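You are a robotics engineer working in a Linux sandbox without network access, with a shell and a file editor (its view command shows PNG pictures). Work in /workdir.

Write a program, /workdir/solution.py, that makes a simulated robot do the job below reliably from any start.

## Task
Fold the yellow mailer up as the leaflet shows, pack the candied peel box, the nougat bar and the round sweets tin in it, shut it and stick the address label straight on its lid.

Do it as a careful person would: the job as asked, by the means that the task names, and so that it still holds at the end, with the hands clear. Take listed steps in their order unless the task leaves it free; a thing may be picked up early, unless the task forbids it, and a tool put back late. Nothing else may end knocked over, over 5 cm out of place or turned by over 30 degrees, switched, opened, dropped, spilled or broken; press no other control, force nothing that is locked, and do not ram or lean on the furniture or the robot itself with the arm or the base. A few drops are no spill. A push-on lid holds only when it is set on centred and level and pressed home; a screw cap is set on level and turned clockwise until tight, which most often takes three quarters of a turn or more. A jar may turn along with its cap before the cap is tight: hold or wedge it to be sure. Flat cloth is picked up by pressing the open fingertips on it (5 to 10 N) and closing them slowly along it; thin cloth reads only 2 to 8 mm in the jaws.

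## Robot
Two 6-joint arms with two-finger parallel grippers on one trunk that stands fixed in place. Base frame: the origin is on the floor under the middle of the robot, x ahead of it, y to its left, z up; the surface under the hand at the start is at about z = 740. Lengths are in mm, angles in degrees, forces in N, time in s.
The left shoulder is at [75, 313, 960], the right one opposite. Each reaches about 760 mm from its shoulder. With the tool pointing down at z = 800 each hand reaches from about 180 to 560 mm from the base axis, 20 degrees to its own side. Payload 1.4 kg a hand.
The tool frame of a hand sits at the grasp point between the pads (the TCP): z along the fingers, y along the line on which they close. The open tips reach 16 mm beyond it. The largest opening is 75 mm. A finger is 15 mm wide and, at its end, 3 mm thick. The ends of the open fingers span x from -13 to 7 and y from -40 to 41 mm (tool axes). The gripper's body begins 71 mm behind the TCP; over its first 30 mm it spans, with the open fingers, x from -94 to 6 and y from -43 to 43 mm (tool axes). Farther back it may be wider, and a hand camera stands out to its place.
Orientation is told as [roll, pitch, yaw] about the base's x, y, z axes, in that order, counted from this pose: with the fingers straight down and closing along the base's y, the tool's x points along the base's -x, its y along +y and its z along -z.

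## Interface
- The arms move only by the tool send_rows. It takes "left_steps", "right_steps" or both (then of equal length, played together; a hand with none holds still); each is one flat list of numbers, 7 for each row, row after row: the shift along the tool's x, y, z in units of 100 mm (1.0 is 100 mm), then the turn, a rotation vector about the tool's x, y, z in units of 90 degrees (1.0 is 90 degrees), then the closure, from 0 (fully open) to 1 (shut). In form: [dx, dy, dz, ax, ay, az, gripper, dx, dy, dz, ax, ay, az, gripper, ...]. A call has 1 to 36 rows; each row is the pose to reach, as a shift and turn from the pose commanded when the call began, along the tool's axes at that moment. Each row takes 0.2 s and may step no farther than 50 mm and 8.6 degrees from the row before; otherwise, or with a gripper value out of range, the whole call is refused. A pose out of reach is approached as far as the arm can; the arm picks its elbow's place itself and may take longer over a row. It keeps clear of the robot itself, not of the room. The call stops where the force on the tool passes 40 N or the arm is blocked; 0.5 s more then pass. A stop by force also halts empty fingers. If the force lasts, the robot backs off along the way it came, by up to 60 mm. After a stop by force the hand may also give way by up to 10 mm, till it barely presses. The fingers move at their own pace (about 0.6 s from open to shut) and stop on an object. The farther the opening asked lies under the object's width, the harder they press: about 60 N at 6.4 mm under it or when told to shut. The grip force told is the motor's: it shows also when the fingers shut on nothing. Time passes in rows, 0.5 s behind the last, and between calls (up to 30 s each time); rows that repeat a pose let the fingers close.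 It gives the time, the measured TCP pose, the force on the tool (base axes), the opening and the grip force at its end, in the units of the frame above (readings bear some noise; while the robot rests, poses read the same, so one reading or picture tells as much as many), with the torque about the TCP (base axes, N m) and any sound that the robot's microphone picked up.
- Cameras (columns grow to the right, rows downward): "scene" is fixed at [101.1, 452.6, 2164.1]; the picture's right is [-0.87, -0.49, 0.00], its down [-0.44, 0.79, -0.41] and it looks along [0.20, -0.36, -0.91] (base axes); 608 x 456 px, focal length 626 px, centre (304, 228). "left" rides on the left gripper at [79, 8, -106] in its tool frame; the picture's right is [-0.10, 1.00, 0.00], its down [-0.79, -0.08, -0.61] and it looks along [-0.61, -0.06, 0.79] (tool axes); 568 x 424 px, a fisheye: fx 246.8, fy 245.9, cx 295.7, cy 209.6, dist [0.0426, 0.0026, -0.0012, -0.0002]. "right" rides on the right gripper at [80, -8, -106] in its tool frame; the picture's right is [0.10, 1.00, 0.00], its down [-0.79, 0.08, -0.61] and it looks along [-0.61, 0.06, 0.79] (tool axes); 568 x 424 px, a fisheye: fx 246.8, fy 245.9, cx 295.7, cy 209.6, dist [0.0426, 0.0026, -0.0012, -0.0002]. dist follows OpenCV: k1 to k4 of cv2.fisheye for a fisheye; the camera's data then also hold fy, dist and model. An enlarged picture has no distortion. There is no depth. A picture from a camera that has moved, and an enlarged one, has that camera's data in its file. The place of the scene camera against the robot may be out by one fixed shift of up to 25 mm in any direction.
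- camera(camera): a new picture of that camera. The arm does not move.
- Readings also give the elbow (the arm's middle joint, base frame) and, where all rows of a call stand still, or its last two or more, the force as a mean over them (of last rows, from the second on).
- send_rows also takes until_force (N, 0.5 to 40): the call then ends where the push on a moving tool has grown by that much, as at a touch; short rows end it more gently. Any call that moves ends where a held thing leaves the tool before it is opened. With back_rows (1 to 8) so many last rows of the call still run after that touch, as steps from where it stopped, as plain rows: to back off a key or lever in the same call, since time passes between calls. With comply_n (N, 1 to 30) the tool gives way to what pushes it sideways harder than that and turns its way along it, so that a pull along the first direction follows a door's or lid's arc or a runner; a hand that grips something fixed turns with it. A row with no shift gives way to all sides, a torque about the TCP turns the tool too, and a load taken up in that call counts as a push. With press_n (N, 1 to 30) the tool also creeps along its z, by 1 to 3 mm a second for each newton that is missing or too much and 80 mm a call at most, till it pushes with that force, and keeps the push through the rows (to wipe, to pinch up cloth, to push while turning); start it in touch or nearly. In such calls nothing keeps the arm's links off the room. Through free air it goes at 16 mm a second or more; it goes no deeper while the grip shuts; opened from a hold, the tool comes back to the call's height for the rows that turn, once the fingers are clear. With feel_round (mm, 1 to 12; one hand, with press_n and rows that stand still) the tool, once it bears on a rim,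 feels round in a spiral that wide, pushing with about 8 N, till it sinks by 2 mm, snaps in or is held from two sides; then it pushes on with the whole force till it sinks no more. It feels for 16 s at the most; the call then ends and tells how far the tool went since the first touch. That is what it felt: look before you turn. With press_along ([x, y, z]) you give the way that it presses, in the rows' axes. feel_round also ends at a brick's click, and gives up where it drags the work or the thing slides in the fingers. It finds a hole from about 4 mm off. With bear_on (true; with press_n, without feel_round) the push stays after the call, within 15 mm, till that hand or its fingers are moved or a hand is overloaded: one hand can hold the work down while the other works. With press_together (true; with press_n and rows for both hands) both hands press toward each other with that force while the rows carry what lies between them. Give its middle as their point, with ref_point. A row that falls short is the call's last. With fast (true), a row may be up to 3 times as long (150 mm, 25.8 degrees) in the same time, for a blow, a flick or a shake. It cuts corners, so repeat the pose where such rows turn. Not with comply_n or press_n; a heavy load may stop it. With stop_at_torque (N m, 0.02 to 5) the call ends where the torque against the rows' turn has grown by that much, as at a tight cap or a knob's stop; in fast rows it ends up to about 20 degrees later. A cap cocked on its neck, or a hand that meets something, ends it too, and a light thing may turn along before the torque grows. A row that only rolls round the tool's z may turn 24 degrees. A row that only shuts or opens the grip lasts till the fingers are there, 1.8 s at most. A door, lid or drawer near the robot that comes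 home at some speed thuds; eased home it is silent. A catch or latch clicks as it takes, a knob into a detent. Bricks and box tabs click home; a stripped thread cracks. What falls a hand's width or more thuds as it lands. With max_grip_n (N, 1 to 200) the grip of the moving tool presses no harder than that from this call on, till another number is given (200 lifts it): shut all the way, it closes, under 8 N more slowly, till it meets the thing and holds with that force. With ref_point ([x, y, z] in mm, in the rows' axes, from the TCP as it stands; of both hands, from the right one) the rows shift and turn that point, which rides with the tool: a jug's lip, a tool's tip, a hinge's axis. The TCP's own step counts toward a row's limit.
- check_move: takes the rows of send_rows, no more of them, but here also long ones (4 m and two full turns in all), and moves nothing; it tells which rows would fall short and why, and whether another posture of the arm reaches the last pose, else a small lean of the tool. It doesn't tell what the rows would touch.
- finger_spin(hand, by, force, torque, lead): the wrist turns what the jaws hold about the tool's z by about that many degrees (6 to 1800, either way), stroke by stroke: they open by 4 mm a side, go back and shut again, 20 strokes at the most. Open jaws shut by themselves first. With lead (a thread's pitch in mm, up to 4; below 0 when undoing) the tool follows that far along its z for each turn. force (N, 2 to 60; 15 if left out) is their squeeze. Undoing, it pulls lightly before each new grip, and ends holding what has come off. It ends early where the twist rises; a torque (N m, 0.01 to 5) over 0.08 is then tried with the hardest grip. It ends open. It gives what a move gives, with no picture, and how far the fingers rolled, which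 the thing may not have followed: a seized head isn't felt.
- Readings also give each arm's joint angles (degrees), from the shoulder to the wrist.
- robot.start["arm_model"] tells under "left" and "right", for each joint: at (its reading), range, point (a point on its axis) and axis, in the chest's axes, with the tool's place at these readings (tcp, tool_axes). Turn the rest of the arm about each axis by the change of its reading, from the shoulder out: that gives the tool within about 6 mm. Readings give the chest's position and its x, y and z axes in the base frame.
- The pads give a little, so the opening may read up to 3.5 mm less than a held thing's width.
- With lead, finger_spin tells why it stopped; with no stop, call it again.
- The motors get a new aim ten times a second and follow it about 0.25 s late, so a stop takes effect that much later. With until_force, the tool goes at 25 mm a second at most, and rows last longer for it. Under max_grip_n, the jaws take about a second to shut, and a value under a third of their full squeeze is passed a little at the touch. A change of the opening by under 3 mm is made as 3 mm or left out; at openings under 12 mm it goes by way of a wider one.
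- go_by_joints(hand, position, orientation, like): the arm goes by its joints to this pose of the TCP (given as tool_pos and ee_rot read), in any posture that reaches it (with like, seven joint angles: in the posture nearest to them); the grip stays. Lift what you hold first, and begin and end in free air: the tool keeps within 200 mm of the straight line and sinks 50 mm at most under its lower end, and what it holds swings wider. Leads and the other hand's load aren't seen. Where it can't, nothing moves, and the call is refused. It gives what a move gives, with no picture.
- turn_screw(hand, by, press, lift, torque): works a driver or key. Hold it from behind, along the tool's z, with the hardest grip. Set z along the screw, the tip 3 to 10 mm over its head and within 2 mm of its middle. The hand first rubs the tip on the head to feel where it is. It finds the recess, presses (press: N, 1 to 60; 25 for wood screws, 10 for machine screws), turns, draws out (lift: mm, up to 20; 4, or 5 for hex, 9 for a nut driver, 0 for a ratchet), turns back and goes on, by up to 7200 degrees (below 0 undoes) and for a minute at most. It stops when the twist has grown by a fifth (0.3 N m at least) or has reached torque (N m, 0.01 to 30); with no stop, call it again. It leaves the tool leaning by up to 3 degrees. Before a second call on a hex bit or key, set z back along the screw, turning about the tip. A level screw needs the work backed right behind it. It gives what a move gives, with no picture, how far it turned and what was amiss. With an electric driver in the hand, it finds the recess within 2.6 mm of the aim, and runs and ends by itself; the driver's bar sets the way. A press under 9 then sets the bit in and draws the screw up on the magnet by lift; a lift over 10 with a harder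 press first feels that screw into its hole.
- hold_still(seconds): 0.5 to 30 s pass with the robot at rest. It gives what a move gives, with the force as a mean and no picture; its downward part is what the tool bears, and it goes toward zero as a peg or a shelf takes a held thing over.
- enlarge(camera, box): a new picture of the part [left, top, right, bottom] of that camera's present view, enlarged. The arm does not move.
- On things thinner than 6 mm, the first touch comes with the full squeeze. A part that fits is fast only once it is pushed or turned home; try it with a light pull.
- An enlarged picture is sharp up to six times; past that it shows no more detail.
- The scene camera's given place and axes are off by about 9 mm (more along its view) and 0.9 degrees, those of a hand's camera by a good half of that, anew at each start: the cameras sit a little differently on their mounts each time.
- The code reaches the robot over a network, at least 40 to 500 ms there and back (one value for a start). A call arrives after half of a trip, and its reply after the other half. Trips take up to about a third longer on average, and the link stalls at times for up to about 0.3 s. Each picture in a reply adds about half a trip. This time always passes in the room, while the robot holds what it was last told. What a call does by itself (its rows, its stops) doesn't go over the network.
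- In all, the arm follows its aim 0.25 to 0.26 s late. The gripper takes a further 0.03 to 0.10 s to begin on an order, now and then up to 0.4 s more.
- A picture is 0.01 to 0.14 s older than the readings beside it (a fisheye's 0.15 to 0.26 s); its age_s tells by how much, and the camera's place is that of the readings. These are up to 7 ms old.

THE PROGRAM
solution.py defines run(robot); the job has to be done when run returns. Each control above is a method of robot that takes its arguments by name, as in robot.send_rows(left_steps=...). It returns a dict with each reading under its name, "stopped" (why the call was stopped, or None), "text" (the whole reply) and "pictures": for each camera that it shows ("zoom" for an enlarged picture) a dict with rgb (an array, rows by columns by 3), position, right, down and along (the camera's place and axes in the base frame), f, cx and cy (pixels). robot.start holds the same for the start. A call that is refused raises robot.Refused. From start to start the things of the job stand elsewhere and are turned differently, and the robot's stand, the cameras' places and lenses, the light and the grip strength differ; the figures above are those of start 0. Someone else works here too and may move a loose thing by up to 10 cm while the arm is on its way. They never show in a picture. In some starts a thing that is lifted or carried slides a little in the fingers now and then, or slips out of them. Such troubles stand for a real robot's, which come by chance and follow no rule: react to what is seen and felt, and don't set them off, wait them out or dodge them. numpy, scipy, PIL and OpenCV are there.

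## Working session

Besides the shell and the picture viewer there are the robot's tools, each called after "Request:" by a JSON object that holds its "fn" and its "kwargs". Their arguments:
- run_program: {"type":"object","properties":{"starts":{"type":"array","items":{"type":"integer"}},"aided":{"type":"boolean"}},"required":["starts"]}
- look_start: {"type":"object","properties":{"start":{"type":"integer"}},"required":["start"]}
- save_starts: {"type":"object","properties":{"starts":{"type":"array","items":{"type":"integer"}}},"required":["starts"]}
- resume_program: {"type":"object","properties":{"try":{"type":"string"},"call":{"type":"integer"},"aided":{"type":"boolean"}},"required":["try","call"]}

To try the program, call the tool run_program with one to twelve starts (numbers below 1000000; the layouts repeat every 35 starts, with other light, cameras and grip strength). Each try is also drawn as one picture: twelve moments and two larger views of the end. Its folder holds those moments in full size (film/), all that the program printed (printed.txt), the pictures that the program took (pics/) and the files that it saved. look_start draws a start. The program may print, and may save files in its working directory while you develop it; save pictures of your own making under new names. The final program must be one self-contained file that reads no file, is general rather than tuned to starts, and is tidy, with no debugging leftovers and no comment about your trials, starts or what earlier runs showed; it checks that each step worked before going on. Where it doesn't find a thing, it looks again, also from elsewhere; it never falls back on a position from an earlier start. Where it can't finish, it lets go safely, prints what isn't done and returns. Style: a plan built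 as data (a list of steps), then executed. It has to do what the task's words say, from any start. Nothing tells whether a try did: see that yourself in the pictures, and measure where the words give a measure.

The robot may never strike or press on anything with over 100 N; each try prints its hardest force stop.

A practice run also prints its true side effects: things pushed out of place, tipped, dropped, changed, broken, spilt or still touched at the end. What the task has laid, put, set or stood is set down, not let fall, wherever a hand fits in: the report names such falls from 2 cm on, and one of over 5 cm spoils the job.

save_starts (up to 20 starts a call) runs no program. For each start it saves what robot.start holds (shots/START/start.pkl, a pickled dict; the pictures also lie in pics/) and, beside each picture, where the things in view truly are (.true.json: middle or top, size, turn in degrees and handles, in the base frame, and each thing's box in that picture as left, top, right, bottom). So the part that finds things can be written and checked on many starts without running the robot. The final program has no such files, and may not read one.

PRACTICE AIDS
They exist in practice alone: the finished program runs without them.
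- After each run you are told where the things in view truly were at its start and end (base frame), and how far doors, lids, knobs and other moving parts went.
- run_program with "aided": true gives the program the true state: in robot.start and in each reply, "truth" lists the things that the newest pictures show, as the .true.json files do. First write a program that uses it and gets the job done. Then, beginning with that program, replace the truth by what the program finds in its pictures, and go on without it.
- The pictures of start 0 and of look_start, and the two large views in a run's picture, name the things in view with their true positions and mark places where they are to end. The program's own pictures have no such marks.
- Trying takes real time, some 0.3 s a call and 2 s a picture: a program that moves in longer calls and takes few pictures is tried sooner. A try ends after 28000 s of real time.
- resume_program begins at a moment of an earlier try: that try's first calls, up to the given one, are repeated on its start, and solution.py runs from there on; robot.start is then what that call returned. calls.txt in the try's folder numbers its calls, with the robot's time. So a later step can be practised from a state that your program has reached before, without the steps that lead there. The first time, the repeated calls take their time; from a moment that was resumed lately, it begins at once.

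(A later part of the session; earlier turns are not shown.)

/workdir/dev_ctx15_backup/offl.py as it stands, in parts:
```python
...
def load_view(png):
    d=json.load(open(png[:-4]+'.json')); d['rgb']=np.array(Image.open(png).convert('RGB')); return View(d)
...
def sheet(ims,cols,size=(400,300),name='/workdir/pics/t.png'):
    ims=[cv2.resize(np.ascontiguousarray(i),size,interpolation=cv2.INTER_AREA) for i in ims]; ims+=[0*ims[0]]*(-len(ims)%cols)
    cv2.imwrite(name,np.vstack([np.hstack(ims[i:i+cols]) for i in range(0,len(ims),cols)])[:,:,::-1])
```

```bash
cd /workdir && sed -n "185,226p" runs/082_start47/log.txt | cut -c1-220; sed -n "165,190p" runs/082_start41/log.txt | cut -c1-220;  sed -n "145,165p" runs/082_start45/log.txt | cut -c1-220; ls runs/082_start47/pics | tail -20
```

```text
== 18 pack the round sweets tin call 384 t=806.9 box=396,17,-90,t0 lO=90 lT=90 lfe=90
387 THING find scene el box 0.93 434,329,766,174 | 438,334,749-766,y175,t0
391 THING hover el box 0.90 442,328,756,175 | 438,334,749-766,y175,t0
395 THING hover el box 0.84 446,326,757,175 | 438,334,749-766,y175,t0
396 down l:(19,2,13) e(7,2,10) L(27,0) w71.8 f21 | B=89 box=396,17,-90,t0 lI=90 lO=90 lT=90 lbe=90 lfe=90 439,334,749-766,y175,t0
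398 shut l:(13,2,6) e(1,2,-0) L(28,-0) w49.4 f3 | B=89 box=396,17,-90,t0 lI=90 lO=90 lT=90 lbe=90 lfe=90 439,332,749-766,y174,t0
401 SEE 0.93 x=390 y=15 yaw=-91 | F=89 box=396,17,-90,t0 lI=90 lO=90 lT=90 lbe=90 lfe=90
405 over l:(-25,-8,97) e(3,0,1) L(1,-28) w49.4 f1 | B=89 F=89 box=396,17,-90,t0 lI=90 lO=90 lT=90 lbe=90 lfe=90 rT=90 394,41,829-849,y180,t2
407 set l:(-24,-5,11) e(4,-3,3) L(2,-28) w49.4 f5 | B=89 F=89 box=396,17,-90,t0 lI=90 lO=90 lT=90 lbe=90 lfe=90 rI=90 rO=90 rfe=90 397,41,743-762,y180,t2
409 open l:(-24,-3,11) e(4,-1,0) L(2,-28) w57.4 f1 | B=89 F=89 box=396,17,-90,t0 lI=90 lO=90 lT=90 lbe=90 lfe=90 rI=90 rO=90 rfe=90 398,41,743-760,y179,t0
414 SEE 0.93 x=389 y=15 yaw=-90 | box=396,17,-90,t0 lO=90 lT=90 lfe=90
415 THING packed el box 0.79 392,38,760,179 | 398,41,743-760,y179,t0
== 19 pack the candied peel box call 415 t=854.4 box=396,17,-90,t0 lO=90 lT=90 lfe=90
418 THING find scene at bar 0.91 431,249,766,-179 | 437,254,749-766,y-178,t0
423 THING hover at bar 0.77 447,249,751,-178 | 437,254,749-766,y-178,t0
427 THING hover at bar 0.39 416,245,770,-172 | 437,254,749-766,y-178,t0
428 down l:(4,-2,17) e(4,-2,15) L(27,1) w55.4 f27 | B=89 box=396,17,-90,t0 lI=90 lO=90 lT=90 lbe=90 lfe=90 437,254,749-766,y-178,t0
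FAILED pack
432 THING find scene at bar 0.91 431,249,766,-179 | 437,254,749-766,y-178,t0
437 THING hover at bar 0.77 446,250,751,-178 | 437,254,749-766,y-178,t0
442 THING hover at bar 0.40 416,249,771,-175 | 437,254,749-766,y-178,t0
443 down l:(3,-1,17) e(3,-1,14) L(27,0) w55.4 f21 | B=89 box=396,17,-90,t0 lI=90 lO=90 lT=90 lbe=90 lfe=90 437,254,749-766,y-178,t0
FAILED pack
447 THING find scene at bar 0.91 431,249,766,-179 | 437,254,749-766,y-178,t0
451 THING hover at bar 0.77 447,250,751,-178 | 437,254,749-766,y-178,t0
457 THING hover at bar 0.45 435,238,762,-163 | 437,254,749-766,y-178,t0
458 down l:(5,-1,17) e(5,-1,15) L(27,0) w55.3 f22 | B=89 box=396,17,-90,t0 lI=90 lO=90 lT=90 lbe=90 lfe=90 437,254,749-766,y-178,t0
FAILED pack
462 THING find scene at bar 0.91 431,250,766,-179 | 437,254,749-766,y-178,t0
466 THING hover at bar 0.77 446,251,752,-178 | 437,254,749-766,y-178,t0
471 THING hover at bar 0.43 425,242,767,-167 | 437,254,749-766,y-178,t0
472 down l:(6,-2,16) e(6,-2,14) L(27,0) w55.3 f21 | B=89 box=396,17,-90,t0 lI=90 lO=90 lT=90 lbe=90 lfe=90 437,254,749-766,y-178,t0
FAILED pack
FAILED 20 Traceback (most recent call last):
  File "/workdir/dev/harness.py", line 101, in execute
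    import steps; steps.carry_out(rig, step, args, tries)
                  ~~~~~~~~~~~~~~~^^^^^^^^^^^^^^^^^^^^^^^^
  File "/workdir/dev/steps.py", line 252, in carry_out
    raise Trouble(f'it did not work in {tries} tries')
ctl.Trouble: it did not work in 4 tries

== stopped call 473 t=944.8 B=89 box=396,17,-90,t0 lI=90 lO=90 lT=90 lbe=90 lfe=90
371 over l:(-28,-7,96) e(-0,1,0) L(2,-28) w49.3 f3 | B=89 F=89 box=398,4,-91,t0 lI=92 lO=90 lT=87 lbe=90 lfe=90 rT=89 395,30,828-848,y-180,t2
373 set l:(-25,-3,11) e(3,-1,3) L(2,-28) w49.3 f5 | B=89 F=89 box=398,4,-91,t0 lI=92 lO=90 lT=87 lbe=90 lfe=90 rI=90 rO=90 rfe=90 399,29,743-762,y180,t2
375 open l:(-25,2,13) e(3,4,2) L(2,-29) w57.2 f4 | B=89 F=89 box=398,4,-91,t0 lI=92 lO=90 lT=87 lbe=90 lfe=90 rI=90 rO=90 rfe=90 402,28,743-760,y180,t0
380 SEE 0.90 x=391 y=12 yaw=-90 | box=398,4,-91,t0 lO=90 lT=87 lfe=90
381 THING packed el box 0.77 395,36,760,-179 | 402,28,743-760,y180,t0
== 19 pack the candied peel box call 381 t=789.1 box=398,4,-91,t0 lO=90 lT=87 lfe=90
384 THING find scene at bar 0.89 367,354,766,108 | 379,349,749-766,y107,t0
388 THING hover at bar 0.84 369,342,753,109 | 379,349,749-766,y107,t0
392 THING hover at bar 0.68 370,339,758,109 | 379,349,749-766,y107,t0
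393 down l:(-0,3,16) e(-0,3,13) L(28,-0) w55.8 f19 | B=89 F=89 box=398,4,-91,t0 lI=92 lO=90 lT=87 lbe=90 lfe=90 379,349,749-766,y107,t0
FAILED pack
397 THING find scene at bar 0.89 367,354,766,108 | 379,349,749-766,y107,t0
401 THING hover at bar 0.84 368,342,754,108 | 379,349,749-766,y107,t0
404 THING hover at bar 0.70 370,339,757,109 | 379,349,749-766,y107,t0
405 down l:(1,3,15) e(1,3,13) L(28,-1) w55.8 f18 | B=89 F=89 box=398,4,-91,t0 lI=92 lO=90 lT=87 lbe=90 lfe=90 379,349,749-766,y107,t0
407 shut l:(0,-0,7) e(-0,-0,0) L(28,0) w33.1 f1 | B=89 F=89 box=398,4,-91,t0 lI=92 lO=90 lT=87 lbe=90 lfe=90 378,348,749-766,y107,t0
410 SEE 0.90 x=391 y=12 yaw=-90 | F=89 box=398,4,-91,t0 lI=92 lO=90 lT=87 lbe=90 lfe=90
414 over l:(1,-11,93) e(-2,-3,-3) L(-28,-5) w33.1 f3 | B=89 F=89 box=398,4,-91,t0 lI=92 lO=90 lT=87 lfe=90 rI=90 rT=89 rfe=90 388,14,823-846,y89,t5
416 set l:(-0,-10,28) e(-3,-3,3) L(-28,-5) w33.1 f7 | B=89 F=89 box=398,4,-91,t0 lI=92 lO=90 lT=87 lbe=90 lfe=90 rI=90 rO=90 rfe=90 388,16,760-779,y89,t4
418 open l:(2,-8,29) e(-1,-1,1) L(-28,-5) w41.0 f3 | B=89 F=89 box=397,4,-91,t0 lI=92 lO=90 lT=87 lbe=90 lfe=90 rI=90 rO=90 rfe=90 388,15,760-777,y89,t0
423 SEE 0.92 x=391 y=12 yaw=-89 | box=397,4,-91,t0 lT=87 lfe=90
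424 THING packed at bar 0.65 382,23,777,91 | 388,15,760-777,y89,t0
== 20 pack the nougat bar call 424 t=861.6 box=397,4,-91,t0 lT=87 lfe=90
== 21 hold the lid upright call 429 t=875.4 B=89 F=89 box=397,5,-91,t0 lI=92 lO=90 lT=87 lbe=90 lfe=90
432 bend 25 F 3.5 r:(-9,40,220) e(1,4,-6) L(40,-2) w59.8 f8 | B=90 box=397,4,-93,t0 lI=92 lO=90 lT=87 lbe=90 lfe=90 lid=3.0 tuck flap=14 
433 bend 50 F 3.5 r:(-9,33,219) e(1,16,6) L(41,-4) w59.8 f10 | B=90 box=397,5,-93,t0 lI=92 lO=90 lT=87 lbe=90 lfe=90 lid=3.4 tuck flap=21 
317 over l:(35,-8,95) e(1,-0,-1) L(-8,-28) w52.1 f3 | B=89 F=89 box=388,17,-91,t0 lT=90 rI=91 rO=90 rT=89 rbe=90 rfe=90 377,-20,823-848,y-167,t7
319 set l:(30,-8,15) e(-4,-3,4) L(-7,-27) w52.1 f4 | B=89 F=89 box=388,17,-91,t0 lI=89 lO=90 lfe=90 rI=91 rO=90 rT=89 rbe=90 rfe=90 375,-15,742-766,y-167,t6
321 open l:(35,-4,17) e(1,1,2) L(-8,-29) w60.1 f3 | B=89 F=89 box=388,17,-91,t0 lI=89 lfe=90 rI=91 rO=90 rT=89 rbe=90 rfe=90 378,-18,743-760,y-167,t0
326 SEE 0.92 x=391 y=15 yaw=-91 | box=388,17,-91,t0 lI=89 lO=90 lT=90 lfe=90
327 THING packed ts tin 0.84 382,-18,763,-166 | 378,-18,743-760,y-167,t0
== 18 pack the round sweets tin call 327 t=790.6 box=388,17,-91,t0 lI=89 lO=90 lT=90 lfe=90
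330 THING find scene el box 0.89 424,308,766,-164 | 423,312,749-766,y-164,t0
334 THING hover el box 0.90 429,318,757,-163 | 423,312,749-766,y-164,t0
338 THING hover el box 0.65 413,367,762,-164 | 413,365,749-766,y-164,t0
FAILED pack
342 THING find scene el box 0.88 414,361,766,-164 | 413,365,749-766,y-164,t0
346 THING hover el box 0.89 418,369,756,-164 | 413,365,749-766,y-164,t0
349 THING hover el box 0.85 423,369,758,-163 | 413,365,749-766,y-164,t0
350 down l:(18,-1,12) e(6,-1,10) L(27,0) w71.8 f23 | F=89 box=388,17,-91,t0 lI=89 lO=90 lT=90 lbe=90 lfe=90 413,365,749-766,y-164,t0
352 shut l:(12,1,6) e(0,1,-1) L(28,-0) w49.3 f3 | B=89 box=388,17,-91,t0 lI=89 lO=90 lT=90 lbe=90 lfe=90 413,365,749-766,y-164,t0
355 SEE 0.92 x=391 y=15 yaw=-91 | F=89 box=388,17,-91,t0 lI=89 lO=90 lT=90 lbe=90 lfe=90
359 over l:(-28,-7,97) e(-0,1,1) L(2,-28) w49.4 f4 | B=89 F=89 box=388,17,-91,t0 lI=89 lO=90 lT=90 lbe=90 lfe=90 rT=89 387,40,830-849,y179,t3
361 set l:(-29,-3,12) e(-1,-1,4) L(2,-28) w49.4 f5 | B=89 F=89 box=388,17,-91,t0 lI=89 lO=90 lT=90 lbe=90 lfe=90 rI=91 rO=90 rfe=90 390,43,743-763,y179,t3
363 open l:(-26,-1,13) e(2,1,1) L(2,-28) w57.4 f2 | B=89 F=89 box=388,17,-91,t0 lI=89 lO=90 lT=90 lbe=90 lfe=90 rI=91 rO=90 rfe=90 390,44,743-760,y178,t0
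368 SEE 0.91 x=391 y=15 yaw=-91 | box=388,17,-91,t0 lI=89 lO=90 lT=90 lfe=90
369 THING packed el box 0.74 394,43,760,179 | 390,44,743-760,y178,t0
488_left.json
488_left.png
493_left.json
493_left.png
497_zoom.json
497_zoom.png
498_zoom.json
498_zoom.png
502_left.json
502_left.png
508_left.json
508_left.png
513_zoom.json
513_zoom.png
514_zoom.json
514_zoom.png
518_left.json
518_left.png
523_left.json
523_left.png
```

```bash
cd /workdir && cat dev/things.py
```

```text
from mailer import *


def circle(u, v, radius):
    turns = np.linspace(0, 2 * np.pi, 24, endpoint=False)
    return np.c_[u + radius * np.cos(turns), v + radius * np.sin(turns)]


# How a thing looks from above: patches of colour, each painted over those before it. The first is its surroundings, the second its
# outline. `top` is its height over the table, `depth` that of its sides.
Thing = namedtuple('Thing', 'name top depth patches')
BOARD_COLOUR, CARD_COLOUR = (200, 170, 130), (195, 148, 22)
NOUGAT = Thing('nougat bar', 26, 17, [
    (BOARD_COLOUR, rectangle(-59, 59, -26, 26)), ((228, 215, 198), rectangle(-50, 50, -17, 17)), ((55, 130, 50), rectangle(-50, -34.7, -17, 17)),
    ((228, 215, 105), circle(-42.3, 0, 5.5)), ((190, 160, 142), rectangle(-22.5, 38, -1.3, 10)), ((195, 183, 165), rectangle(-12, 27, -12, -6))])
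PEEL = Thing('candied peel box', 26, 17, [
    (BOARD_COLOUR, rectangle(-47, 47, -34, 34)), ((52, 122, 62), rectangle(-38, 38, -25, 25)), ((110, 160, 90), rectangle(-33, -10, -8, 11)),
    ((228, 195, 45), circle(-17.4, -3.5, 7.5)), ((135, 172, 135), rectangle(-5, 34, 0, 10)), ((100, 152, 105), rectangle(2, 27, -10, -5))])
TIN = Thing('round sweets tin', 26, 17, [
    (BOARD_COLOUR, circle(0, 0, 35.5)), ((190, 36, 34), circle(0, 0, 26.5)), ((228, 205, 105), circle(0, 5.7, 11.4)),
    ((212, 125, 118), rectangle(-15, 15, -16.7, -10.5))])
LABEL = Thing('address label', 75, 0, [
    ((66, 68, 76), rectangle(-54, 54, -5, 92)), ((232, 228, 228), rectangle(-30, 30, -40, 40)), ((215, 150, 150), rectangle(-24, 24, 25.5, 34)),
    ((195, 190, 190), rectangle(-25, 22, -6, 7)), ((150, 147, 147), rectangle(-20.5, 20.5, -34, -15.5))])


def lying_on(thing, colour):
    outline = thing.patches[1][1]
    return thing._replace(patches=[(colour, outline * (1 + 5 / np.abs(outline).max(0))), *thing.patches[1:]])


def tones(rgb):
    """Colours as ratios, which light and a camera's cast only shift."""
    r, g, b = np.moveaxis(np.log(np.asarray(rgb, np.float32) + 20), -1, 0)
    return np.stack([r - g, b - g, 0.6 * g], -1)


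def portrait(thing, step, turn=0., eye=(0, 0, 1)):
    """The thing's top as a picture, and which of its pixels count: not those in which an eye over there sees its sides."""
    size = int(max(np.linalg.norm(outline, axis=1).max() for _, outline in thing.patches) / step) + 1
    outline = thing.patches[1][1]
    sides = cv2.convexHull(np.vstack([outline, outline + thing.depth * np.array(eye[:2]) / eye[2]]).astype(np.float32))[:, 0]
    picture, counts = np.full((6 * size + 3, 6 * size + 3, 3), thing.patches[0][0], np.float32), np.zeros((6 * size + 3,) * 2, np.float32)
    for k, (colour, patch) in enumerate([thing.patches[0], (thing.patches[1][0], sides), *thing.patches[1:]]):
        corners = [np.round((patch @ rot([0, 0, 1], turn)[:2, :2].T * 3 / step + 3 * size + 1) * 16).astype(np.int32)]
        cv2.fillPoly(counts, corners, float(k != 1), shift=4)
        cv2.fillPoly(picture, corners, colour, shift=4)
    picture, counts = (cv2.resize(x, None, fx=1 / 3, fy=1 / 3, interpolation=cv2.INTER_AREA) for x in (picture, counts))
    return tones(cv2.GaussianBlur(picture, (0, 0), 0.7)), counts


def spot(view, thing, middle, half, turns=range(0, 360, 6), step=3.):
    """Where round `middle` the picture looks most like the thing."""
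    plane = flat_pose(*middle, 0, TABLE + thing.top)
    field, best = tones(top_view(view, blurred(view, plane[:3, 3], 0.5 * step), plane, (half, half), step)), (-np.inf,)
    for turn in turns:
        model, counts = portrait(thing, step, turn, (view.pose[:3, 3] - plane[:3, 3]) @ rot([0, 0, 1], turn))
        counts /= counts.sum()
        model -= np.tensordot(counts, model, 2)
        shared = sum(cv2.filter2D(field[..., c], -1, counts * model[..., c]) for c in range(3))
        spread = cv2.filter2D(np.sum(field ** 2, 2), -1, counts) - np.sum(cv2.filter2D(field, -1, counts) ** 2, 2)
        _, score, _, at = cv2.minMaxLoc(2 * shared / (spread + np.sum(counts[..., None] * model ** 2)))
        best = max(best, (score, *(np.array(at) * step - half), turn))
    return plane @ flat_pose(*best[1:], 0)


def blurred(view, at, width):
    return cv2.GaussianBlur(view.rgb.astype(np.float32), (0, 0), max(width * view.f[0] / np.linalg.norm(at - view.pose[:3, 3]), 0.4))


def fit_thing(view, thing, pose, rise=0.):
    """Lay the thing's portrait on the picture, starting from this pose; its height may change by about `rise`.
    Gives the pose of its top and the likeness, which is 1 at best."""
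    for step in (3., 1.2):
        model, counts = portrait(thing, step, 0, apply(inv(pose), view.pose[:3, 3]))
        points = np.c_[(np.argwhere(counts > 0.5)[:, ::-1] - len(counts) // 2) * step, np.zeros(np.sum(counts > 0.5))][None]
        model, field = model[counts > 0.5] - model[counts > 0.5].mean(0), tones(blurred(view, pose[:3, 3], 0.6 * step))

        def placed(x):
            return pose @ twist([10 * x[0], 10 * x[1], rise * x[2], 0, 0, 10 * x[3]])

        def colours(x):
            seen = view.sample(field, view.project(apply(placed(x), points)))[0]
            return seen - seen.mean(0)
        x = np.zeros(4)
        for _ in range(7):
            seen = colours(x)
            slopes = np.array([np.ravel(colours(x + d) - colours(x - d)) / 0.2 for d in 0.1 * np.eye(4)] + [np.ravel(model * c) for c in np.eye(3)])
            x -= np.clip(np.linalg.solve(slopes @ slopes.T + 1e-3 * len(seen) * np.diag([1, 1, 1, 1, 1e-3, 1e-3, 1e-3]) / 20, slopes @ seen.ravel())[:4], -0.4, 0.4)
        pose, seen = placed(x), colours(x)
    return pose, 2 * np.sum(seen * model) / (np.sum(seen ** 2) + np.sum(model ** 2))


def fit_outline(view, image, T, outline, spread, reaches=(8, 4, 2)):
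    """Move a flat outline from pose T onto the edges of a patch that is bright in `image`; `spread` tells how far each of the
    six ways may go. Gives the pose and the share of the outline that was met."""
    p, n = edge_samples(outline, 2.5, 0.)
    X, N, spread, x = np.c_[p, 0 * p[:, 0]], np.c_[n, 0 * n[:, 0]], np.array(spread, float), np.zeros(6)
    for reach in reaches:
        pose, ts = T @ twist(x * spread), np.arange(-reach - 1.5, reach + 1.51, 0.25)
        values = view.sample(image, view.project(apply(pose, X[:, None] + ts[None, :, None] * N[:, None])))
        drop = values[:, 3:-9] - values[:, 9:-3]
        k = np.argmax(drop, 1).clip(1, drop.shape[1] - 2)
        a, b, c = (drop[np.arange(len(k)), k + i] for i in (-1, 0, 1))
        t = ts[k + 6] + 0.125 * np.clip((a - c) / np.minimum(a - 2 * b + c, -1e-6), -2, 2)
        ok = (b > 0.35 * np.percentile(b, 80)) & (b >= np.maximum(a, c))
        edge = view.project(apply(pose, X + t[:, None] * N))[ok]
        along = (view.project(apply(pose, X + np.cross([0, 0, 1], N))) - view.project(apply(pose, X)))[ok]
        across = along[:, ::-1] * [1, -1] / np.sum(along ** 2, 1, keepdims=True)
        fit = least_squares(lambda x: np.r_[np.sum((view.project(apply(T @ twist(x * spread), X[ok])) - edge) * across, 1), x * 0.5],
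                            x, loss='cauchy', f_scale=reach / 4, max_nfev=8)
        x = fit.x
    return T @ twist(x * spread), np.sum(np.abs(fit.fun[:-6]) < 0.8) / len(X)


def whiteness(view, at):
    """How white each pixel is, with print of a few millimetres painted over."""
    size = int(2.5 * view.f[0] / np.linalg.norm(at - view.pose[:3, 3])) * 2 + 3
    white = cv2.GaussianBlur(view.rgb.astype(np.float32), (0, 0), 0.7).min(2)
    return cv2.morphologyEx(white, cv2.MORPH_CLOSE, cv2.getStructuringElement(cv2.MORPH_ELLIPSE, (size, size)))
```

```bash
cd /workdir && cat dev/offl.py | head -60; ls runs/082_start47/pics | tail -34 | grep png
```

```text
"""Dev only: pictures of a run as Views."""
import json, pickle, glob
from PIL import Image
from mailer import *
def load_view(png):
    d=json.load(open(png[:-4]+'.json')); d['rgb']=np.array(Image.open(png).convert('RGB')); return View(d)
def load_rig(run,n): return pickle.load(open(glob.glob(f'/workdir/runs/{run}*/state_{n}.pkl')[0],'rb'))
def make_view(d):
    P=d['pose']; return View(dict(rgb=d['rgb'],right=P[:3,0],down=P[:3,1],along=P[:3,2],position=P[:3,3],f=d['f'][0],fy=d['f'][1],cx=d['centre'][0]+.5,cy=d['centre'][1]+.5,dist=d['dist']))
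def load_views(folder):
    D,T=pickle.load(open(folder+'/views.pkl','rb')); return [(n,make_view(d)) for n,d in D],T
def sheet(ims,cols,size=(400,300),name='/workdir/pics/t.png'):
    ims=[cv2.resize(np.ascontiguousarray(i),size,interpolation=cv2.INTER_AREA) for i in ims]; ims+=[0*ims[0]]*(-len(ims)%cols)
    cv2.imwrite(name,np.vstack([np.hstack(ims[i:i+cols]) for i in range(0,len(ims),cols)])[:,:,::-1])
465_zoom.png
467_zoom.png
468_zoom.png
473_left.png
477_left.png
482_zoom.png
483_zoom.png
488_left.png
493_left.png
497_zoom.png
498_zoom.png
502_left.png
508_left.png
513_zoom.png
514_zoom.png
518_left.png
523_left.png
```

```bash
cd /workdir && grep -h "THING hover\| down l" runs/08[02]_start*/log.txt | awk '{print}' | cut -c1-70 | grep -A2 "at bar" | grep -v "^--" | head -120 | awk '/THING/{printf "%s %s | ", $6, $7} /down/{print $3,$4}'
```

```text
0.90 561,403,758,-13 | 0.85 559,405,760,-13 | l:(5,2,9) e(5,2,7)
l:(-190,1,2) e(2,1,0)
0.84 315,339,761,113 | 0.77 318,333,762,113 | l:(1,5,9) e(1,5,7)
l:(-195,1,3) e(-3,1,1)
0.84 361,532,760,-88 | 0.80 363,540,757,-88 | l:(1,-5,9) e(1,-5,7)
l:(-193,-2,3) e(-1,-2,1)
0.84 369,342,753,109 | 0.68 370,339,758,109 | l:(-0,3,16) e(-0,3,13)
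0.84 368,342,754,108 | 0.70 370,339,757,109 | l:(1,3,15) e(1,3,13)
l:(-192,2,4) e(-0,2,2)
0.83 489,346,760,-91 | 0.79 491,358,757,-90 | l:(2,-4,9) e(2,-4,7)
l:(-192,-1,4) e(-0,-1,2)
0.80 459,245,755,-157 | 0.52 452,238,762,-152 | l:(6,-3,13) e(6,-3,11)
l:(-191,0,2) e(1,0,0)
0.90 341,475,763,114 | 0.88 339,474,763,114 | l:(-1,-6,6) e(-1,-6,4)
l:(-193,-2,4) e(-1,-2,2)
0.77 447,249,751,-178 | 0.39 416,245,770,-172 | l:(4,-2,17) e(4,-2,15)
0.77 446,250,751,-178 | 0.40 416,249,771,-175 | l:(3,-1,17) e(3,-1,14)
0.77 447,250,751,-178 | 0.45 435,238,762,-163 | l:(5,-1,17) e(5,-1,15)
0.77 446,251,752,-178 | 0.43 425,242,767,-167 | l:(6,-2,16) e(6,-2,14)
l:(-191,2,3) e(1,2,1)
0.88 492,491,757,-56 | 0.89 491,491,760,-56 | l:(0,5,10) e(-0,5,8)
l:(-194,-4,1) e(-2,-4,-1)
0.87 408,432,755,16 | 0.82 406,432,761,16 | l:(6,1,12) e(6,1,10)
l:(-193,-5,3) e(-1,-5,1)
0.88 474,404,760,-75 | 0.88 475,404,763,-75 | l:(0,3,10) e(-0,3,8)
l:(-191,-4,4) e(1,-4,2)
0.77 361,530,762,-89 | 0.71 362,539,758,-87 | l:(4,-6,8) e(4,-6,6)
l:(-193,-3,3) e(-1,-3,1)
0.87 473,402,759,-75 | 0.89 473,404,763,-74 | l:(1,1,10) e(1,1,8)
```

```bash
cd /workdir/dev && python3 -c "
from offl import *
import glob
sheet([load_view('/workdir/runs/082_start47/pics/%s_left.png'%n).rgb for n in ('473','477')],2,(568,424))"
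```

```text
(no output)
```

View /workdir/pics/t.png

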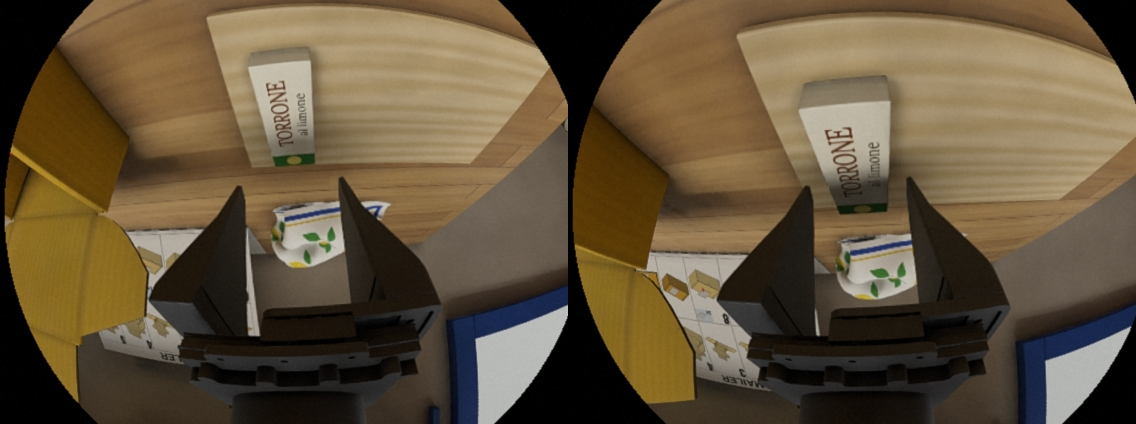

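```bash
cd /workdir && for s in 39 50; do grep -n -i "force" runs/082_start$s/calls.txt | grep -i "stop" | cut -c1-260 | head -3; grep -n "STOP\|stop" runs/082_start$s/log.txt | grep -v "held thing\|left the tool" | cut -c1-200 | head; done; echo; tail -22 runs/082_start51/log.txt | cut -c1-200
```

```text
37:   !108 send_rows stopped in row 3 (left hand): the force on the tool passed its limit at 40 N (the readings are from after the stop); the commanded pose is now the measured one []
33:   !105 send_rows stopped in row 3 (right hand): the force on the tool passed its limit at 40 N (the readings are from after the stop); the commanded pose is now the measured one []

grip Grip(side=1, turn=-30, camera=1, taking=72, laying=36) 0
578 THING hand [ 7.1  2.5 -0.2  0.   0.   0.1]  label 0.89 266,-376,815,-102 | 276,-376,814-816,y-100,t0
583 under r:(-3,-11,-3) e(-3,6,0) L(-30,-19) w53.6 f3 | box=387,13,-90,t0 rI=90 rO=90 rT=90 rW=90 rbe=90 rfe=90 276,-376,814-816,y-100,t0
584 bent r:(-1,-11,12) e(-1,5,0) L(-30,-19) w14.4 f2 | box=387,13,-90,t0 rI=90 rO=90 rT=90 rW=90 rbe=90 rfe=90 283,-377,815-850,y-100,t29
585 shut r:(-1,-16,12) e(-1,7,2) L(-31,-19) w0.4 f3 | box=387,13,-90,t0 rI=90 rO=90 rT=90 rW=90 rbe=90 rfe=90 283,-377,815-848,y-100,t16
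586 lifted r:(-1,-17,90) e(-1,3,-0) L(-30,-19) w0.4 f2 | box=387,13,-90,t0 rI=90 rO=90 rT=90 rW=90 rbe=90 rfe=90 tuck flap=90 267,-373,851-927,y-100,t69
594 THING hanging [-7.4  6.9  0.   0.   0.   1.6]  label 0.30 397,0,848,-90 | 383,-6,831-884,y-91,t40
598 laid r:(-1,-23,22) e(-1,2,5) L(-44,-54) w0.4 f1 | B=91 F=89 box=387,13,-90,t0 lT=89 lid=90 rI=90 rO=90 rT=90 rW=90 rfe=90 tuck flap=90 383,-7,816-850,y-91,t23
602 held l:(0,22,3) e(-0,-0,3) L(-22,0) w0.0 f8 r:(-1,-23,18) e(-1,2,1) L(-44,-54) w0.4 f3 | B=91 F=89 box=387,13,-90,t0 lid=91 rI=90 rO=90 rT=90 rW=90 rbe=90 rfe=90 tuck flap=88 382,-7,814-845,y-91,t
604 off r:(2,-46,33) e(2,1,-4) L(-45,-54) w14.4 f4 | B=91 F=89 box=387,13,-90,t0 lT=89 lid=92 rI=90 rO=90 rT=90 rW=90 rbe=90 tuck flap=88 377,-7,813-816,y-91,t1
== 30 lay the address label on the lid call 608 t=1249.1 box=387,13,-90,t0 lO=90 lT=89 lfe=90
611 SEE 0.95 x=384 y=12 yaw=-92 lid=91 | box=387,13,-90,t0 lI=90 lO=90 lT=89 lfe=90
lid 0.59 92 -2.4 1.6 0.4
617 THING stuck [ -1.9 -11.4  -0.7   0.    0.   -2.7]  label 0.88 373,-4,815,-94 | 377,-7,811-816,y-91,t3
623 press 30 l:(-0,30,3) e(0,0,3) L(-22,0) w0.0 f12 | B=91 F=89 box=387,13,-90,t0 lT=89 lid=92 rI=90 rO=90 rT=90 rW=90 rbe=90 tuck flap=88 377,-7,811-816,y-91,t3
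626 press 10 l:(-1,8,3) e(-1,-2,3) L(-21,1) w0.0 f10 | B=91 F=89 box=387,13,-90,t0 lT=89 lid=92 rI=90 rO=90 rT=90 rW=90 rfe=90 tuck flap=88 377,-7,811-816,y-91,t3
629 press -10 l:(-1,-10,2) e(-1,0,2) L(-21,0) w0.0 f11 | B=91 F=89 box=387,13,-90,t0 lT=89 lid=92 rI=90 rO=90 rT=90 rW=90 rfe=90 tuck flap=88 377,-7,811-816,y-91,t3
632 press -30 l:(-2,-31,1) e(-2,-1,1) L(-21,0) w0.0 f9 | F=89 box=387,13,-90,t0 lT=89 lW=89 lid=92 rI=90 rO=90 rT=90 rW=90 rfe=90 tuck flap=88 377,-7,811-816,y-91,t3
638 SEE 0.95 x=384 y=12 yaw=-92 lid=91 | box=387,13,-90,t0 lI=90 lO=90 lT=89 lfe=90
lid 0.6 92 -2.4 1.6 0.4
644 THING stuck [ -2.1 -11.4  -0.7   0.    0.   -2.8]  label 0.88 373,-4,815,-94 | 377,-7,811-816,y-91,t3
== 31 press the label down call 644 t=1311.0 box=387,13,-90,t0 lO=90 lT=89 lfe=90
```

```bash
cd /workdir && cat dev/label.py
```

```text
from goods import *

FEEDER = np.array([(-60, -16, -75), (60, 102, -1)])       # its corners, from the label
LABEL_PLACE = flat_pose(20, 2.7, 0, 75.7)                 # on the shut mailer

# How the jaws lie on the label, and their pitch for taking it and for laying it.
Grip = namedtuple('Grip', 'side turn camera taking laying')


def label_way(grip, pitch, v, z, gap=0):
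    """The jaws astride the label's near end, with the tip of the lower finger's pad at this place."""
    R = rot([1, 0, 0], -pitch) @ rot([0, 0, 1], grip.turn)
    return Way(tool_pose([0, v, z] + R @ [0, 0, gap / 2], R @ [0, 1, 0], R @ [grip.camera, 0, 0]), gap=gap)


def taking_ways(grip, pitch):
    """Look, get the lower pad under the overhanging end, bend the end up till it lies on the pad, shut, lift."""
    c, s = polar(pitch, 1)
    wide = max(30, (10 * s + 7) / c)
    at = lambda bent, off: (-20 - polar(bent, 20)[0] + 10 * c + off * s, polar(bent, 20)[1] - 10 * s + off * c)
    under = at(0, -6)
    return [label_way(grip, pitch, *place) for place in [
        (-56, 14, wide), (-48, under[1], wide), (*under, wide), (*at(0, 1), wide), (*at(pitch / 3, 1), wide), (*at(pitch * 2 / 3, 1), wide * 2 / 3),
        (*at(pitch, 0), 14), at(pitch, 0), (-20, 35), (-20, 90)]]


def laying_ways(grip, pitch, free=70.):
    """Hover, touch the far end down and sink, leaving the label a little slack; then open and draw the fingers out."""
    reach, rise = polar(pitch, free)
    sinking = [(40 - free + short * (free - reach) + slack, height * rise)
               for height, short, slack in ((1, 1, -1), (0.85, 0.69, -1), (0.69, 0.47, 0), (0.42, 0.28, 1.5))]
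    v, z = sinking[-1]
    return [label_way(grip, pitch, *at) for at in [(39 - reach, rise + 16), *sinking, (v, z - 2, 14), (v - 20, z, 14), (v - 26, z + 14, 14)]]


def choose_grip(rig, label, yaws):
    """The flattest and straightest way for a hand both to take the label and to lay it, and by which of `yaws` to turn the mailer for that."""
    def flattest(grip, ways, pitches, frame, block):
        def cost(pitch):
            poses = [(frame @ way.pose, way.gap) for way in ways(grip, pitch)]
            spare = min(min(rig.arm[HAND[grip.side]].margin(T) - 11, clearance(T, gap, frame, *block) - 4) for T, gap in poses[:2] + poses[-3:])
            return max(pitch, 36 + pitch / 4) + 8 * max(-spare, 0)
        return min((cost(pitch), pitch) for pitch in pitches)
    choices = []
    for grip in (Grip(side, turn, camera, 0, 0) for side, camera in ((1, 1), (1, -1), (-1, -1)) for turn in range(-60, 61, 15)):
        taking = flattest(grip, taking_ways, range(24, 73, 6), label, FEEDER)
        for yaw in yaws if taking[0] < 250 else ():
            place = rig.mailer.pose @ flat_pose(0, yaw * 0.7, yaw, 0) @ LABEL_PLACE
            laying = flattest(grip, laying_ways, range(30, 67, 6), place, ((-110, -58, -76), (70, 54, 0)))
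            choices.append((taking[0] + laying[0] + grip.turn ** 2 / 100 + 15 * bool(yaw) + yaw / 10,
                            grip._replace(taking=taking[1], laying=laying[1]), yaw))
    if not choices:
        raise Trouble('no hand reaches the label')
    return min(choices)[1:]


def turn_mailer(rig, target):
    slide(rig, [between(rig.box, target, t) for t in (0.5, 1)], lambda side, off, z: aim([side * (92 + 1.5 * off), 0, 35 + 0.7 * z], side, 35, -10 - 10 * side),
          lambda side: np.array([-side * 4., 0, 0]))


def take_label(rig, grip, label):
    """Tells whether the label was where it had been seen."""
    arm, ways = rig.arm[HAND[grip.side]], taking_ways(grip, grip.taking)
    rig.box, arm.point = label, TIP
    higher = max(65 - (ways[0].pose @ arm.told_mount)[2, 3], 0)      # the camera has to look down on the label
    fly(rig, grip.side, raised(ways[0].pose, higher), ways[0].gap, max(60 - higher, 10), 2)
    rig.wait(0.5)
    view = rig.look(arm.hand)
    white = whiteness(view, label[:3, 3])
    rig.box, share = max((fit_outline(view, white, label @ rigid(p=[u, v, 0]), LABEL.patches[1][1], [8, 8, 5, 0, 0, 3], (12, 6, 3, 2))
                          for u in (0, -18, 18) for v in (0, -14, 14)), key=lambda fit: fit[1])
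    note_thing(rig, f'hand {untwist(inv(label) @ rig.box)}', LABEL, rig.box, share)
    if share < 0.45:
        leave(rig, grip.side, 60, 0)
        park(rig, grip.side)
        return False
    rig.reach(40, 1, **{arm.hand: [rig.box @ way.pose for way in ways[:2]]})
    go(rig, grip.side, ways[2:3], 20, 2); note(rig, 'under', [arm.hand])
    go(rig, grip.side, ways[3:7], 20, 2); note(rig, 'bent', [arm.hand])
    go(rig, grip.side, ways[7:8], 20, 6, max_grip_n=20); note(rig, 'shut', [arm.hand])
    go(rig, grip.side, ways[8:], 35); note(rig, 'lifted', [arm.hand])
    return True


def label_in_hand(rig, grip):
    """How the far end of the label that hangs over its place is shifted and turned from where it should be; None if it isn't there."""
    end = rigid(p=[0, 37, 13])
    hanging = rig.box @ end @ rigid(rot([1, 0, 0], -grip.laying - 3)) @ rigid(p=[0, -40, 0])
    view = rig.zoom(around(hanging[:2, 3], 70, hanging[2, 3]))
    pose, share = fit_outline(view, whiteness(view, hanging[:3, 3]), hanging, LABEL.patches[1][1], [6, 6, 2, 4, 1.5, 8], (14, 7, 3, 2))
    seen = inv(rig.box) @ pose @ rigid(p=[0, 40, 0])
    off = flat_pose(*seen[:2, 3], np.degrees(np.arctan2(seen[1, 0], seen[0, 0])), end[2, 3]) @ inv(end)
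    note_thing(rig, f'hanging {untwist(off)}', LABEL, pose, share)
    return off if share > 0.4 else None


def lay_label(rig, grip, feeder):
    """Tells whether there was a label to lay."""
    side, ways = grip.side, laying_ways(grip, grip.laying)
    at, beside = lambda z: presser_pose(-side, 0, 22, z), presser_pose(-side, -side * 110, 45, 50)
    rig.box = rig.mailer.pose @ LABEL_PLACE
    rig.arm[HAND[-side]].point = TIP
    fly(rig, side, ways[0].pose, 0, 28, 1)
    off = label_in_hand(rig, grip)
    if off is not None:
        ways = [way._replace(pose=inv(off) @ way.pose) for way in ways]
        rig.reach(40, 1, **{HAND[side]: rig.box @ ways[0].pose})
    elif look_closely(rig, LABEL, feeder)[1] > LIKE + 0.15:
        leave(rig, side, 40, 0)
        park(rig, side)
        return False
    go(rig, side, ways[1:5], 25, 3); note(rig, 'laid', [HAND[side]])
    fly(rig, -side, at(14), 0, 4, 2, 25, [beside])
    go(rig, -side, [at(0), Way(at(0), -6 * UP)], 30, 3); note(rig, 'held')
    go(rig, side, ways[5:6], 25, 3)
    go(rig, side, ways[6:], 25, 2); note(rig, 'off', [HAND[side]])
    go(rig, -side, [at(0), at(15), beside], 80)
    park(rig, -side)
    go(rig, side, [raised(ways[0].pose, 15)], 80)
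    park(rig, side)
    return True


def stick_label(rig):
    label = find(rig, LABEL, 1)
    park(rig, 1)
    see_lid(rig, 90, 3)
    grip, yaw = choose_grip(rig, label, (0, 15, 28))
    log('grip', grip, yaw)
    if yaw:
        turn_mailer(rig, rig.box @ flat_pose(0, yaw * 0.7, yaw, 0))
        see_lid(rig, 90, 3)
        grip, _ = choose_grip(rig, label, (0,))
    return take_label(rig, grip, label) and lay_label(rig, grip, label)


def label_on_lid(rig):
    if see_lid(rig, 90, 3) < 83:
        raise Trouble('the lid has come open')
    place, thing = rig.box @ LABEL_PLACE, lying_on(LABEL, CARD_COLOUR)
    view = rig.zoom(around(rig.box[:2, 3], 115, place[2, 3]))
    label, likeness = fit_thing(view, thing, spot(view, thing, rig.box[:2, 3], 115))
    note_thing(rig, f'stuck {untwist(inv(place) @ label)}', LABEL, label, likeness)
    if likeness < LIKE:
        raise Trouble('the label is not to be seen on the lid')
    return label


def press_label(rig):
    rig.box = label_on_lid(rig)
    at = lambda v, z: presser_pose(-1, 0, v, z)
    fly(rig, -1, at(30, 14), 0, 40, 2)
    for v in (30, 10, -10, -30):
        go(rig, -1, [at(v, 14)], 50, 1)
        go(rig, -1, [at(v, 0), Way(at(v, 0), -6 * UP)], 30, 4); note(rig, f'press {v}', ['left'])
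        go(rig, -1, [at(v, 0), at(v, 14)], 50)
    leave(rig, -1, 50, 60)
    park(rig, -1)
    if abs(untwist(inv(label_on_lid(rig)) @ rig.box)[5]) > 10:
        raise Trouble('the label is not straight')
    return True
```

```bash
cd /workdir && for f in runs/08[02]_start*/log.txt; do echo "$(echo $f | cut -c6-17) $(grep -h '^grip' $f | tail -1| cut -c11-70) $(grep -h ' shut r' $f | tail -1 | awk '{print $4}') $(grep -h 'THING hanging' $f | tail -1 | sed 's/.*hanging//; s/label//' | cut -c1-44) $(grep -h 'THING stuck' $f | tail -1 | sed 's/.*stuck//' | cut -c1-40)"; done; for s in 39 50; do grep -n "^10[0-9] \|^11[0-2] \|^== [3-6] " runs/082_start$s/log.txt | cut -c1-170; done
```

```text
080_start49/  Grip(side=1, turn=0, camera=1, taking=60, laying=36) 0 e(-1,3,4)  [ 0.3 -1.3 -0.   0.   0.  -0.1]   0.89 405,  [ 1.3  3.5 -0.7  0.   0.  -0.4]  label 
082_start38/ side=1, turn=0, camera=1, taking=54, laying=36) 0 e(2,5,5)  [-5.5 -5.   0.   0.   0.   0.7]   0.89 393,  [ 7.   4.8 -0.7  0.   0.   0.7]  label 
082_start39/ side=-1, turn=-30, camera=-1, taking=54, laying=36) 0   [ 0.6 -9.4  0.   0.   0.  -0.5]   0.79 391,  [ 1.6 -0.8 -0.7  0.   0.  -0.6]  label 
082_start41/ side=1, turn=0, camera=1, taking=66, laying=36) 0 e(-1,5,3)  [ 2.8 -3.   0.   0.   0.  -2.6]   0.89 393,  [-2.1  0.4 -0.7  0.   0.   0.8]  label 
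082_start42/ side=1, turn=0, camera=-1, taking=24, laying=36) 28 e(-1,1,2)  [ 2.7  2.3  0.   0.   0.  -0.2]   0.89 435,  [ 0.9 -1.9 -0.7  0.   0.  -0.6]  label 
082_start45/ side=1, turn=0, camera=-1, taking=24, laying=36) 28 e(-1,1,2)  [ 5.  -1.2  0.   0.   0.   2. ]   0.89 431,  [ 1.7 -0.4 -0.7  0.   0.  -0.9]  label 
082_start46/ side=1, turn=-15, camera=1, taking=48, laying=36) 0 e(-1,3,3)  [ 4.  -4.3 -0.   0.   0.  -0.3]   0.82 395,  [ 0.9  2.5 -0.7  0.   0.  -1.6]  label 
082_start47/  e(2,-1,3)  
082_start48/ side=1, turn=-15, camera=1, taking=72, laying=36) 0 e(2,4,6)  [ 2.   0.3  0.   0.   0.  -3.1]   0.88 403,  [-3.3  0.5 -0.7  0.   0.   0.9]  label 
082_start50/ side=1, turn=-15, camera=1, taking=60, laying=36) 0 e(-1,4,2)  [-0.3 -5.3  0.   0.   0.  -0.9]   0.87 395,  [-2.8  1.8 -0.7  0.   0.  -0.5]  label 
082_start51/ side=1, turn=-30, camera=1, taking=72, laying=36) 0 e(-1,7,2)  [-7.4  6.9  0.   0.   0.   1.6]   0.30 397,  [ -2.1 -11.4  -0.7   0.    0.   -2.8]  
082_start74/ side=1, turn=-15, camera=1, taking=66, laying=36) 0 e(-3,4,2)  [ 4.9 -2.   0.   0.   0.  -1.2]   0.85 405,  [-6.  -0.9 -0.7  0.   0.  -0.1]  label 
082_start86/ side=1, turn=-30, camera=1, taking=72, laying=36) 15 e(-0,5,1)  [ 1.8 -6.9  0.   0.   0.  -0.1]   0.81 409,  [-1.4  1.5 -0.7  0.   0.  -0.6]  label 
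27:== 3 lift the right side flap call 85 t=166.3 box=338,150,-95,t0 lI=22
33:102 down l:(-47,-83,5) e(-2,-4,3) L(0,-1) w74.4 f26 | box=350,145,-90,t0 lI=22 
34:103 shut l:(-47,-54,6) e(-2,2,3) L(1,-3) w64.2 f30 | box=350,144,-90,t0 lI=22 
35:106 edge l:(-47,-55,6) e(-2,1,3) L(1,3) w64.0 f25 | F=4.8 box=350,144,-90,t0 lI=22 
36:107 top 50 l:(-49,-60,13) e(-4,-4,10) L(3,51) w63.9 f23 | F=51 box=350,144,-90,t0 lI=22 
38:112 SEE 0.98 x=338 y=150 yaw=-89 F=22 | F=22 box=347,145,-90,t0 lI=22
39:== 4 lift the front wall call 112 t=224.2 F=22 box=347,145,-90,t0 lI=22
50:== 5 lift the back wall call 137 t=281.8 B=11 F=22 box=335,145,-88,t11 lI=22
57:== 6 fold the back wall up call 151 t=341.6 box=334,145,-88,t0 lI=22
27:== 3 lift the right side flap call 93 t=214.0 box=346,-48,-92,t0 lI=21 rI=20
31:102 edge r:(48,-58,7) e(3,-2,4) L(-2,2) w64.1 f23 | F=4.3 box=343,-47,-92,t0 rI=20 
32:104 top 40 r:(48,-61,12) e(3,-5,9) L(-2,41) w64.1 f25 | F=41 box=343,-47,-92,t0 rI=20 
34:109 SEE 0.98 x=339 y=-40 yaw=-91 F=18 | box=342,-47,-92,t0 lI=21 rI=20
35:== 4 lift the front wall call 109 t=256.9 box=342,-47,-92,t0 lI=21 rI=20
36:110 SEE 0.99 x=339 y=-40 yaw=-91 | box=342,-47,-92,t0 lI=21 rI=20
46:== 5 lift the back wall call 133 t=317.7 box=346,-55,-91,t16 lI=21 rI=20
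53:== 6 fold the back wall up call 148 t=381.7 box=343,-55,-91,t0 lI=21 rI=20
```

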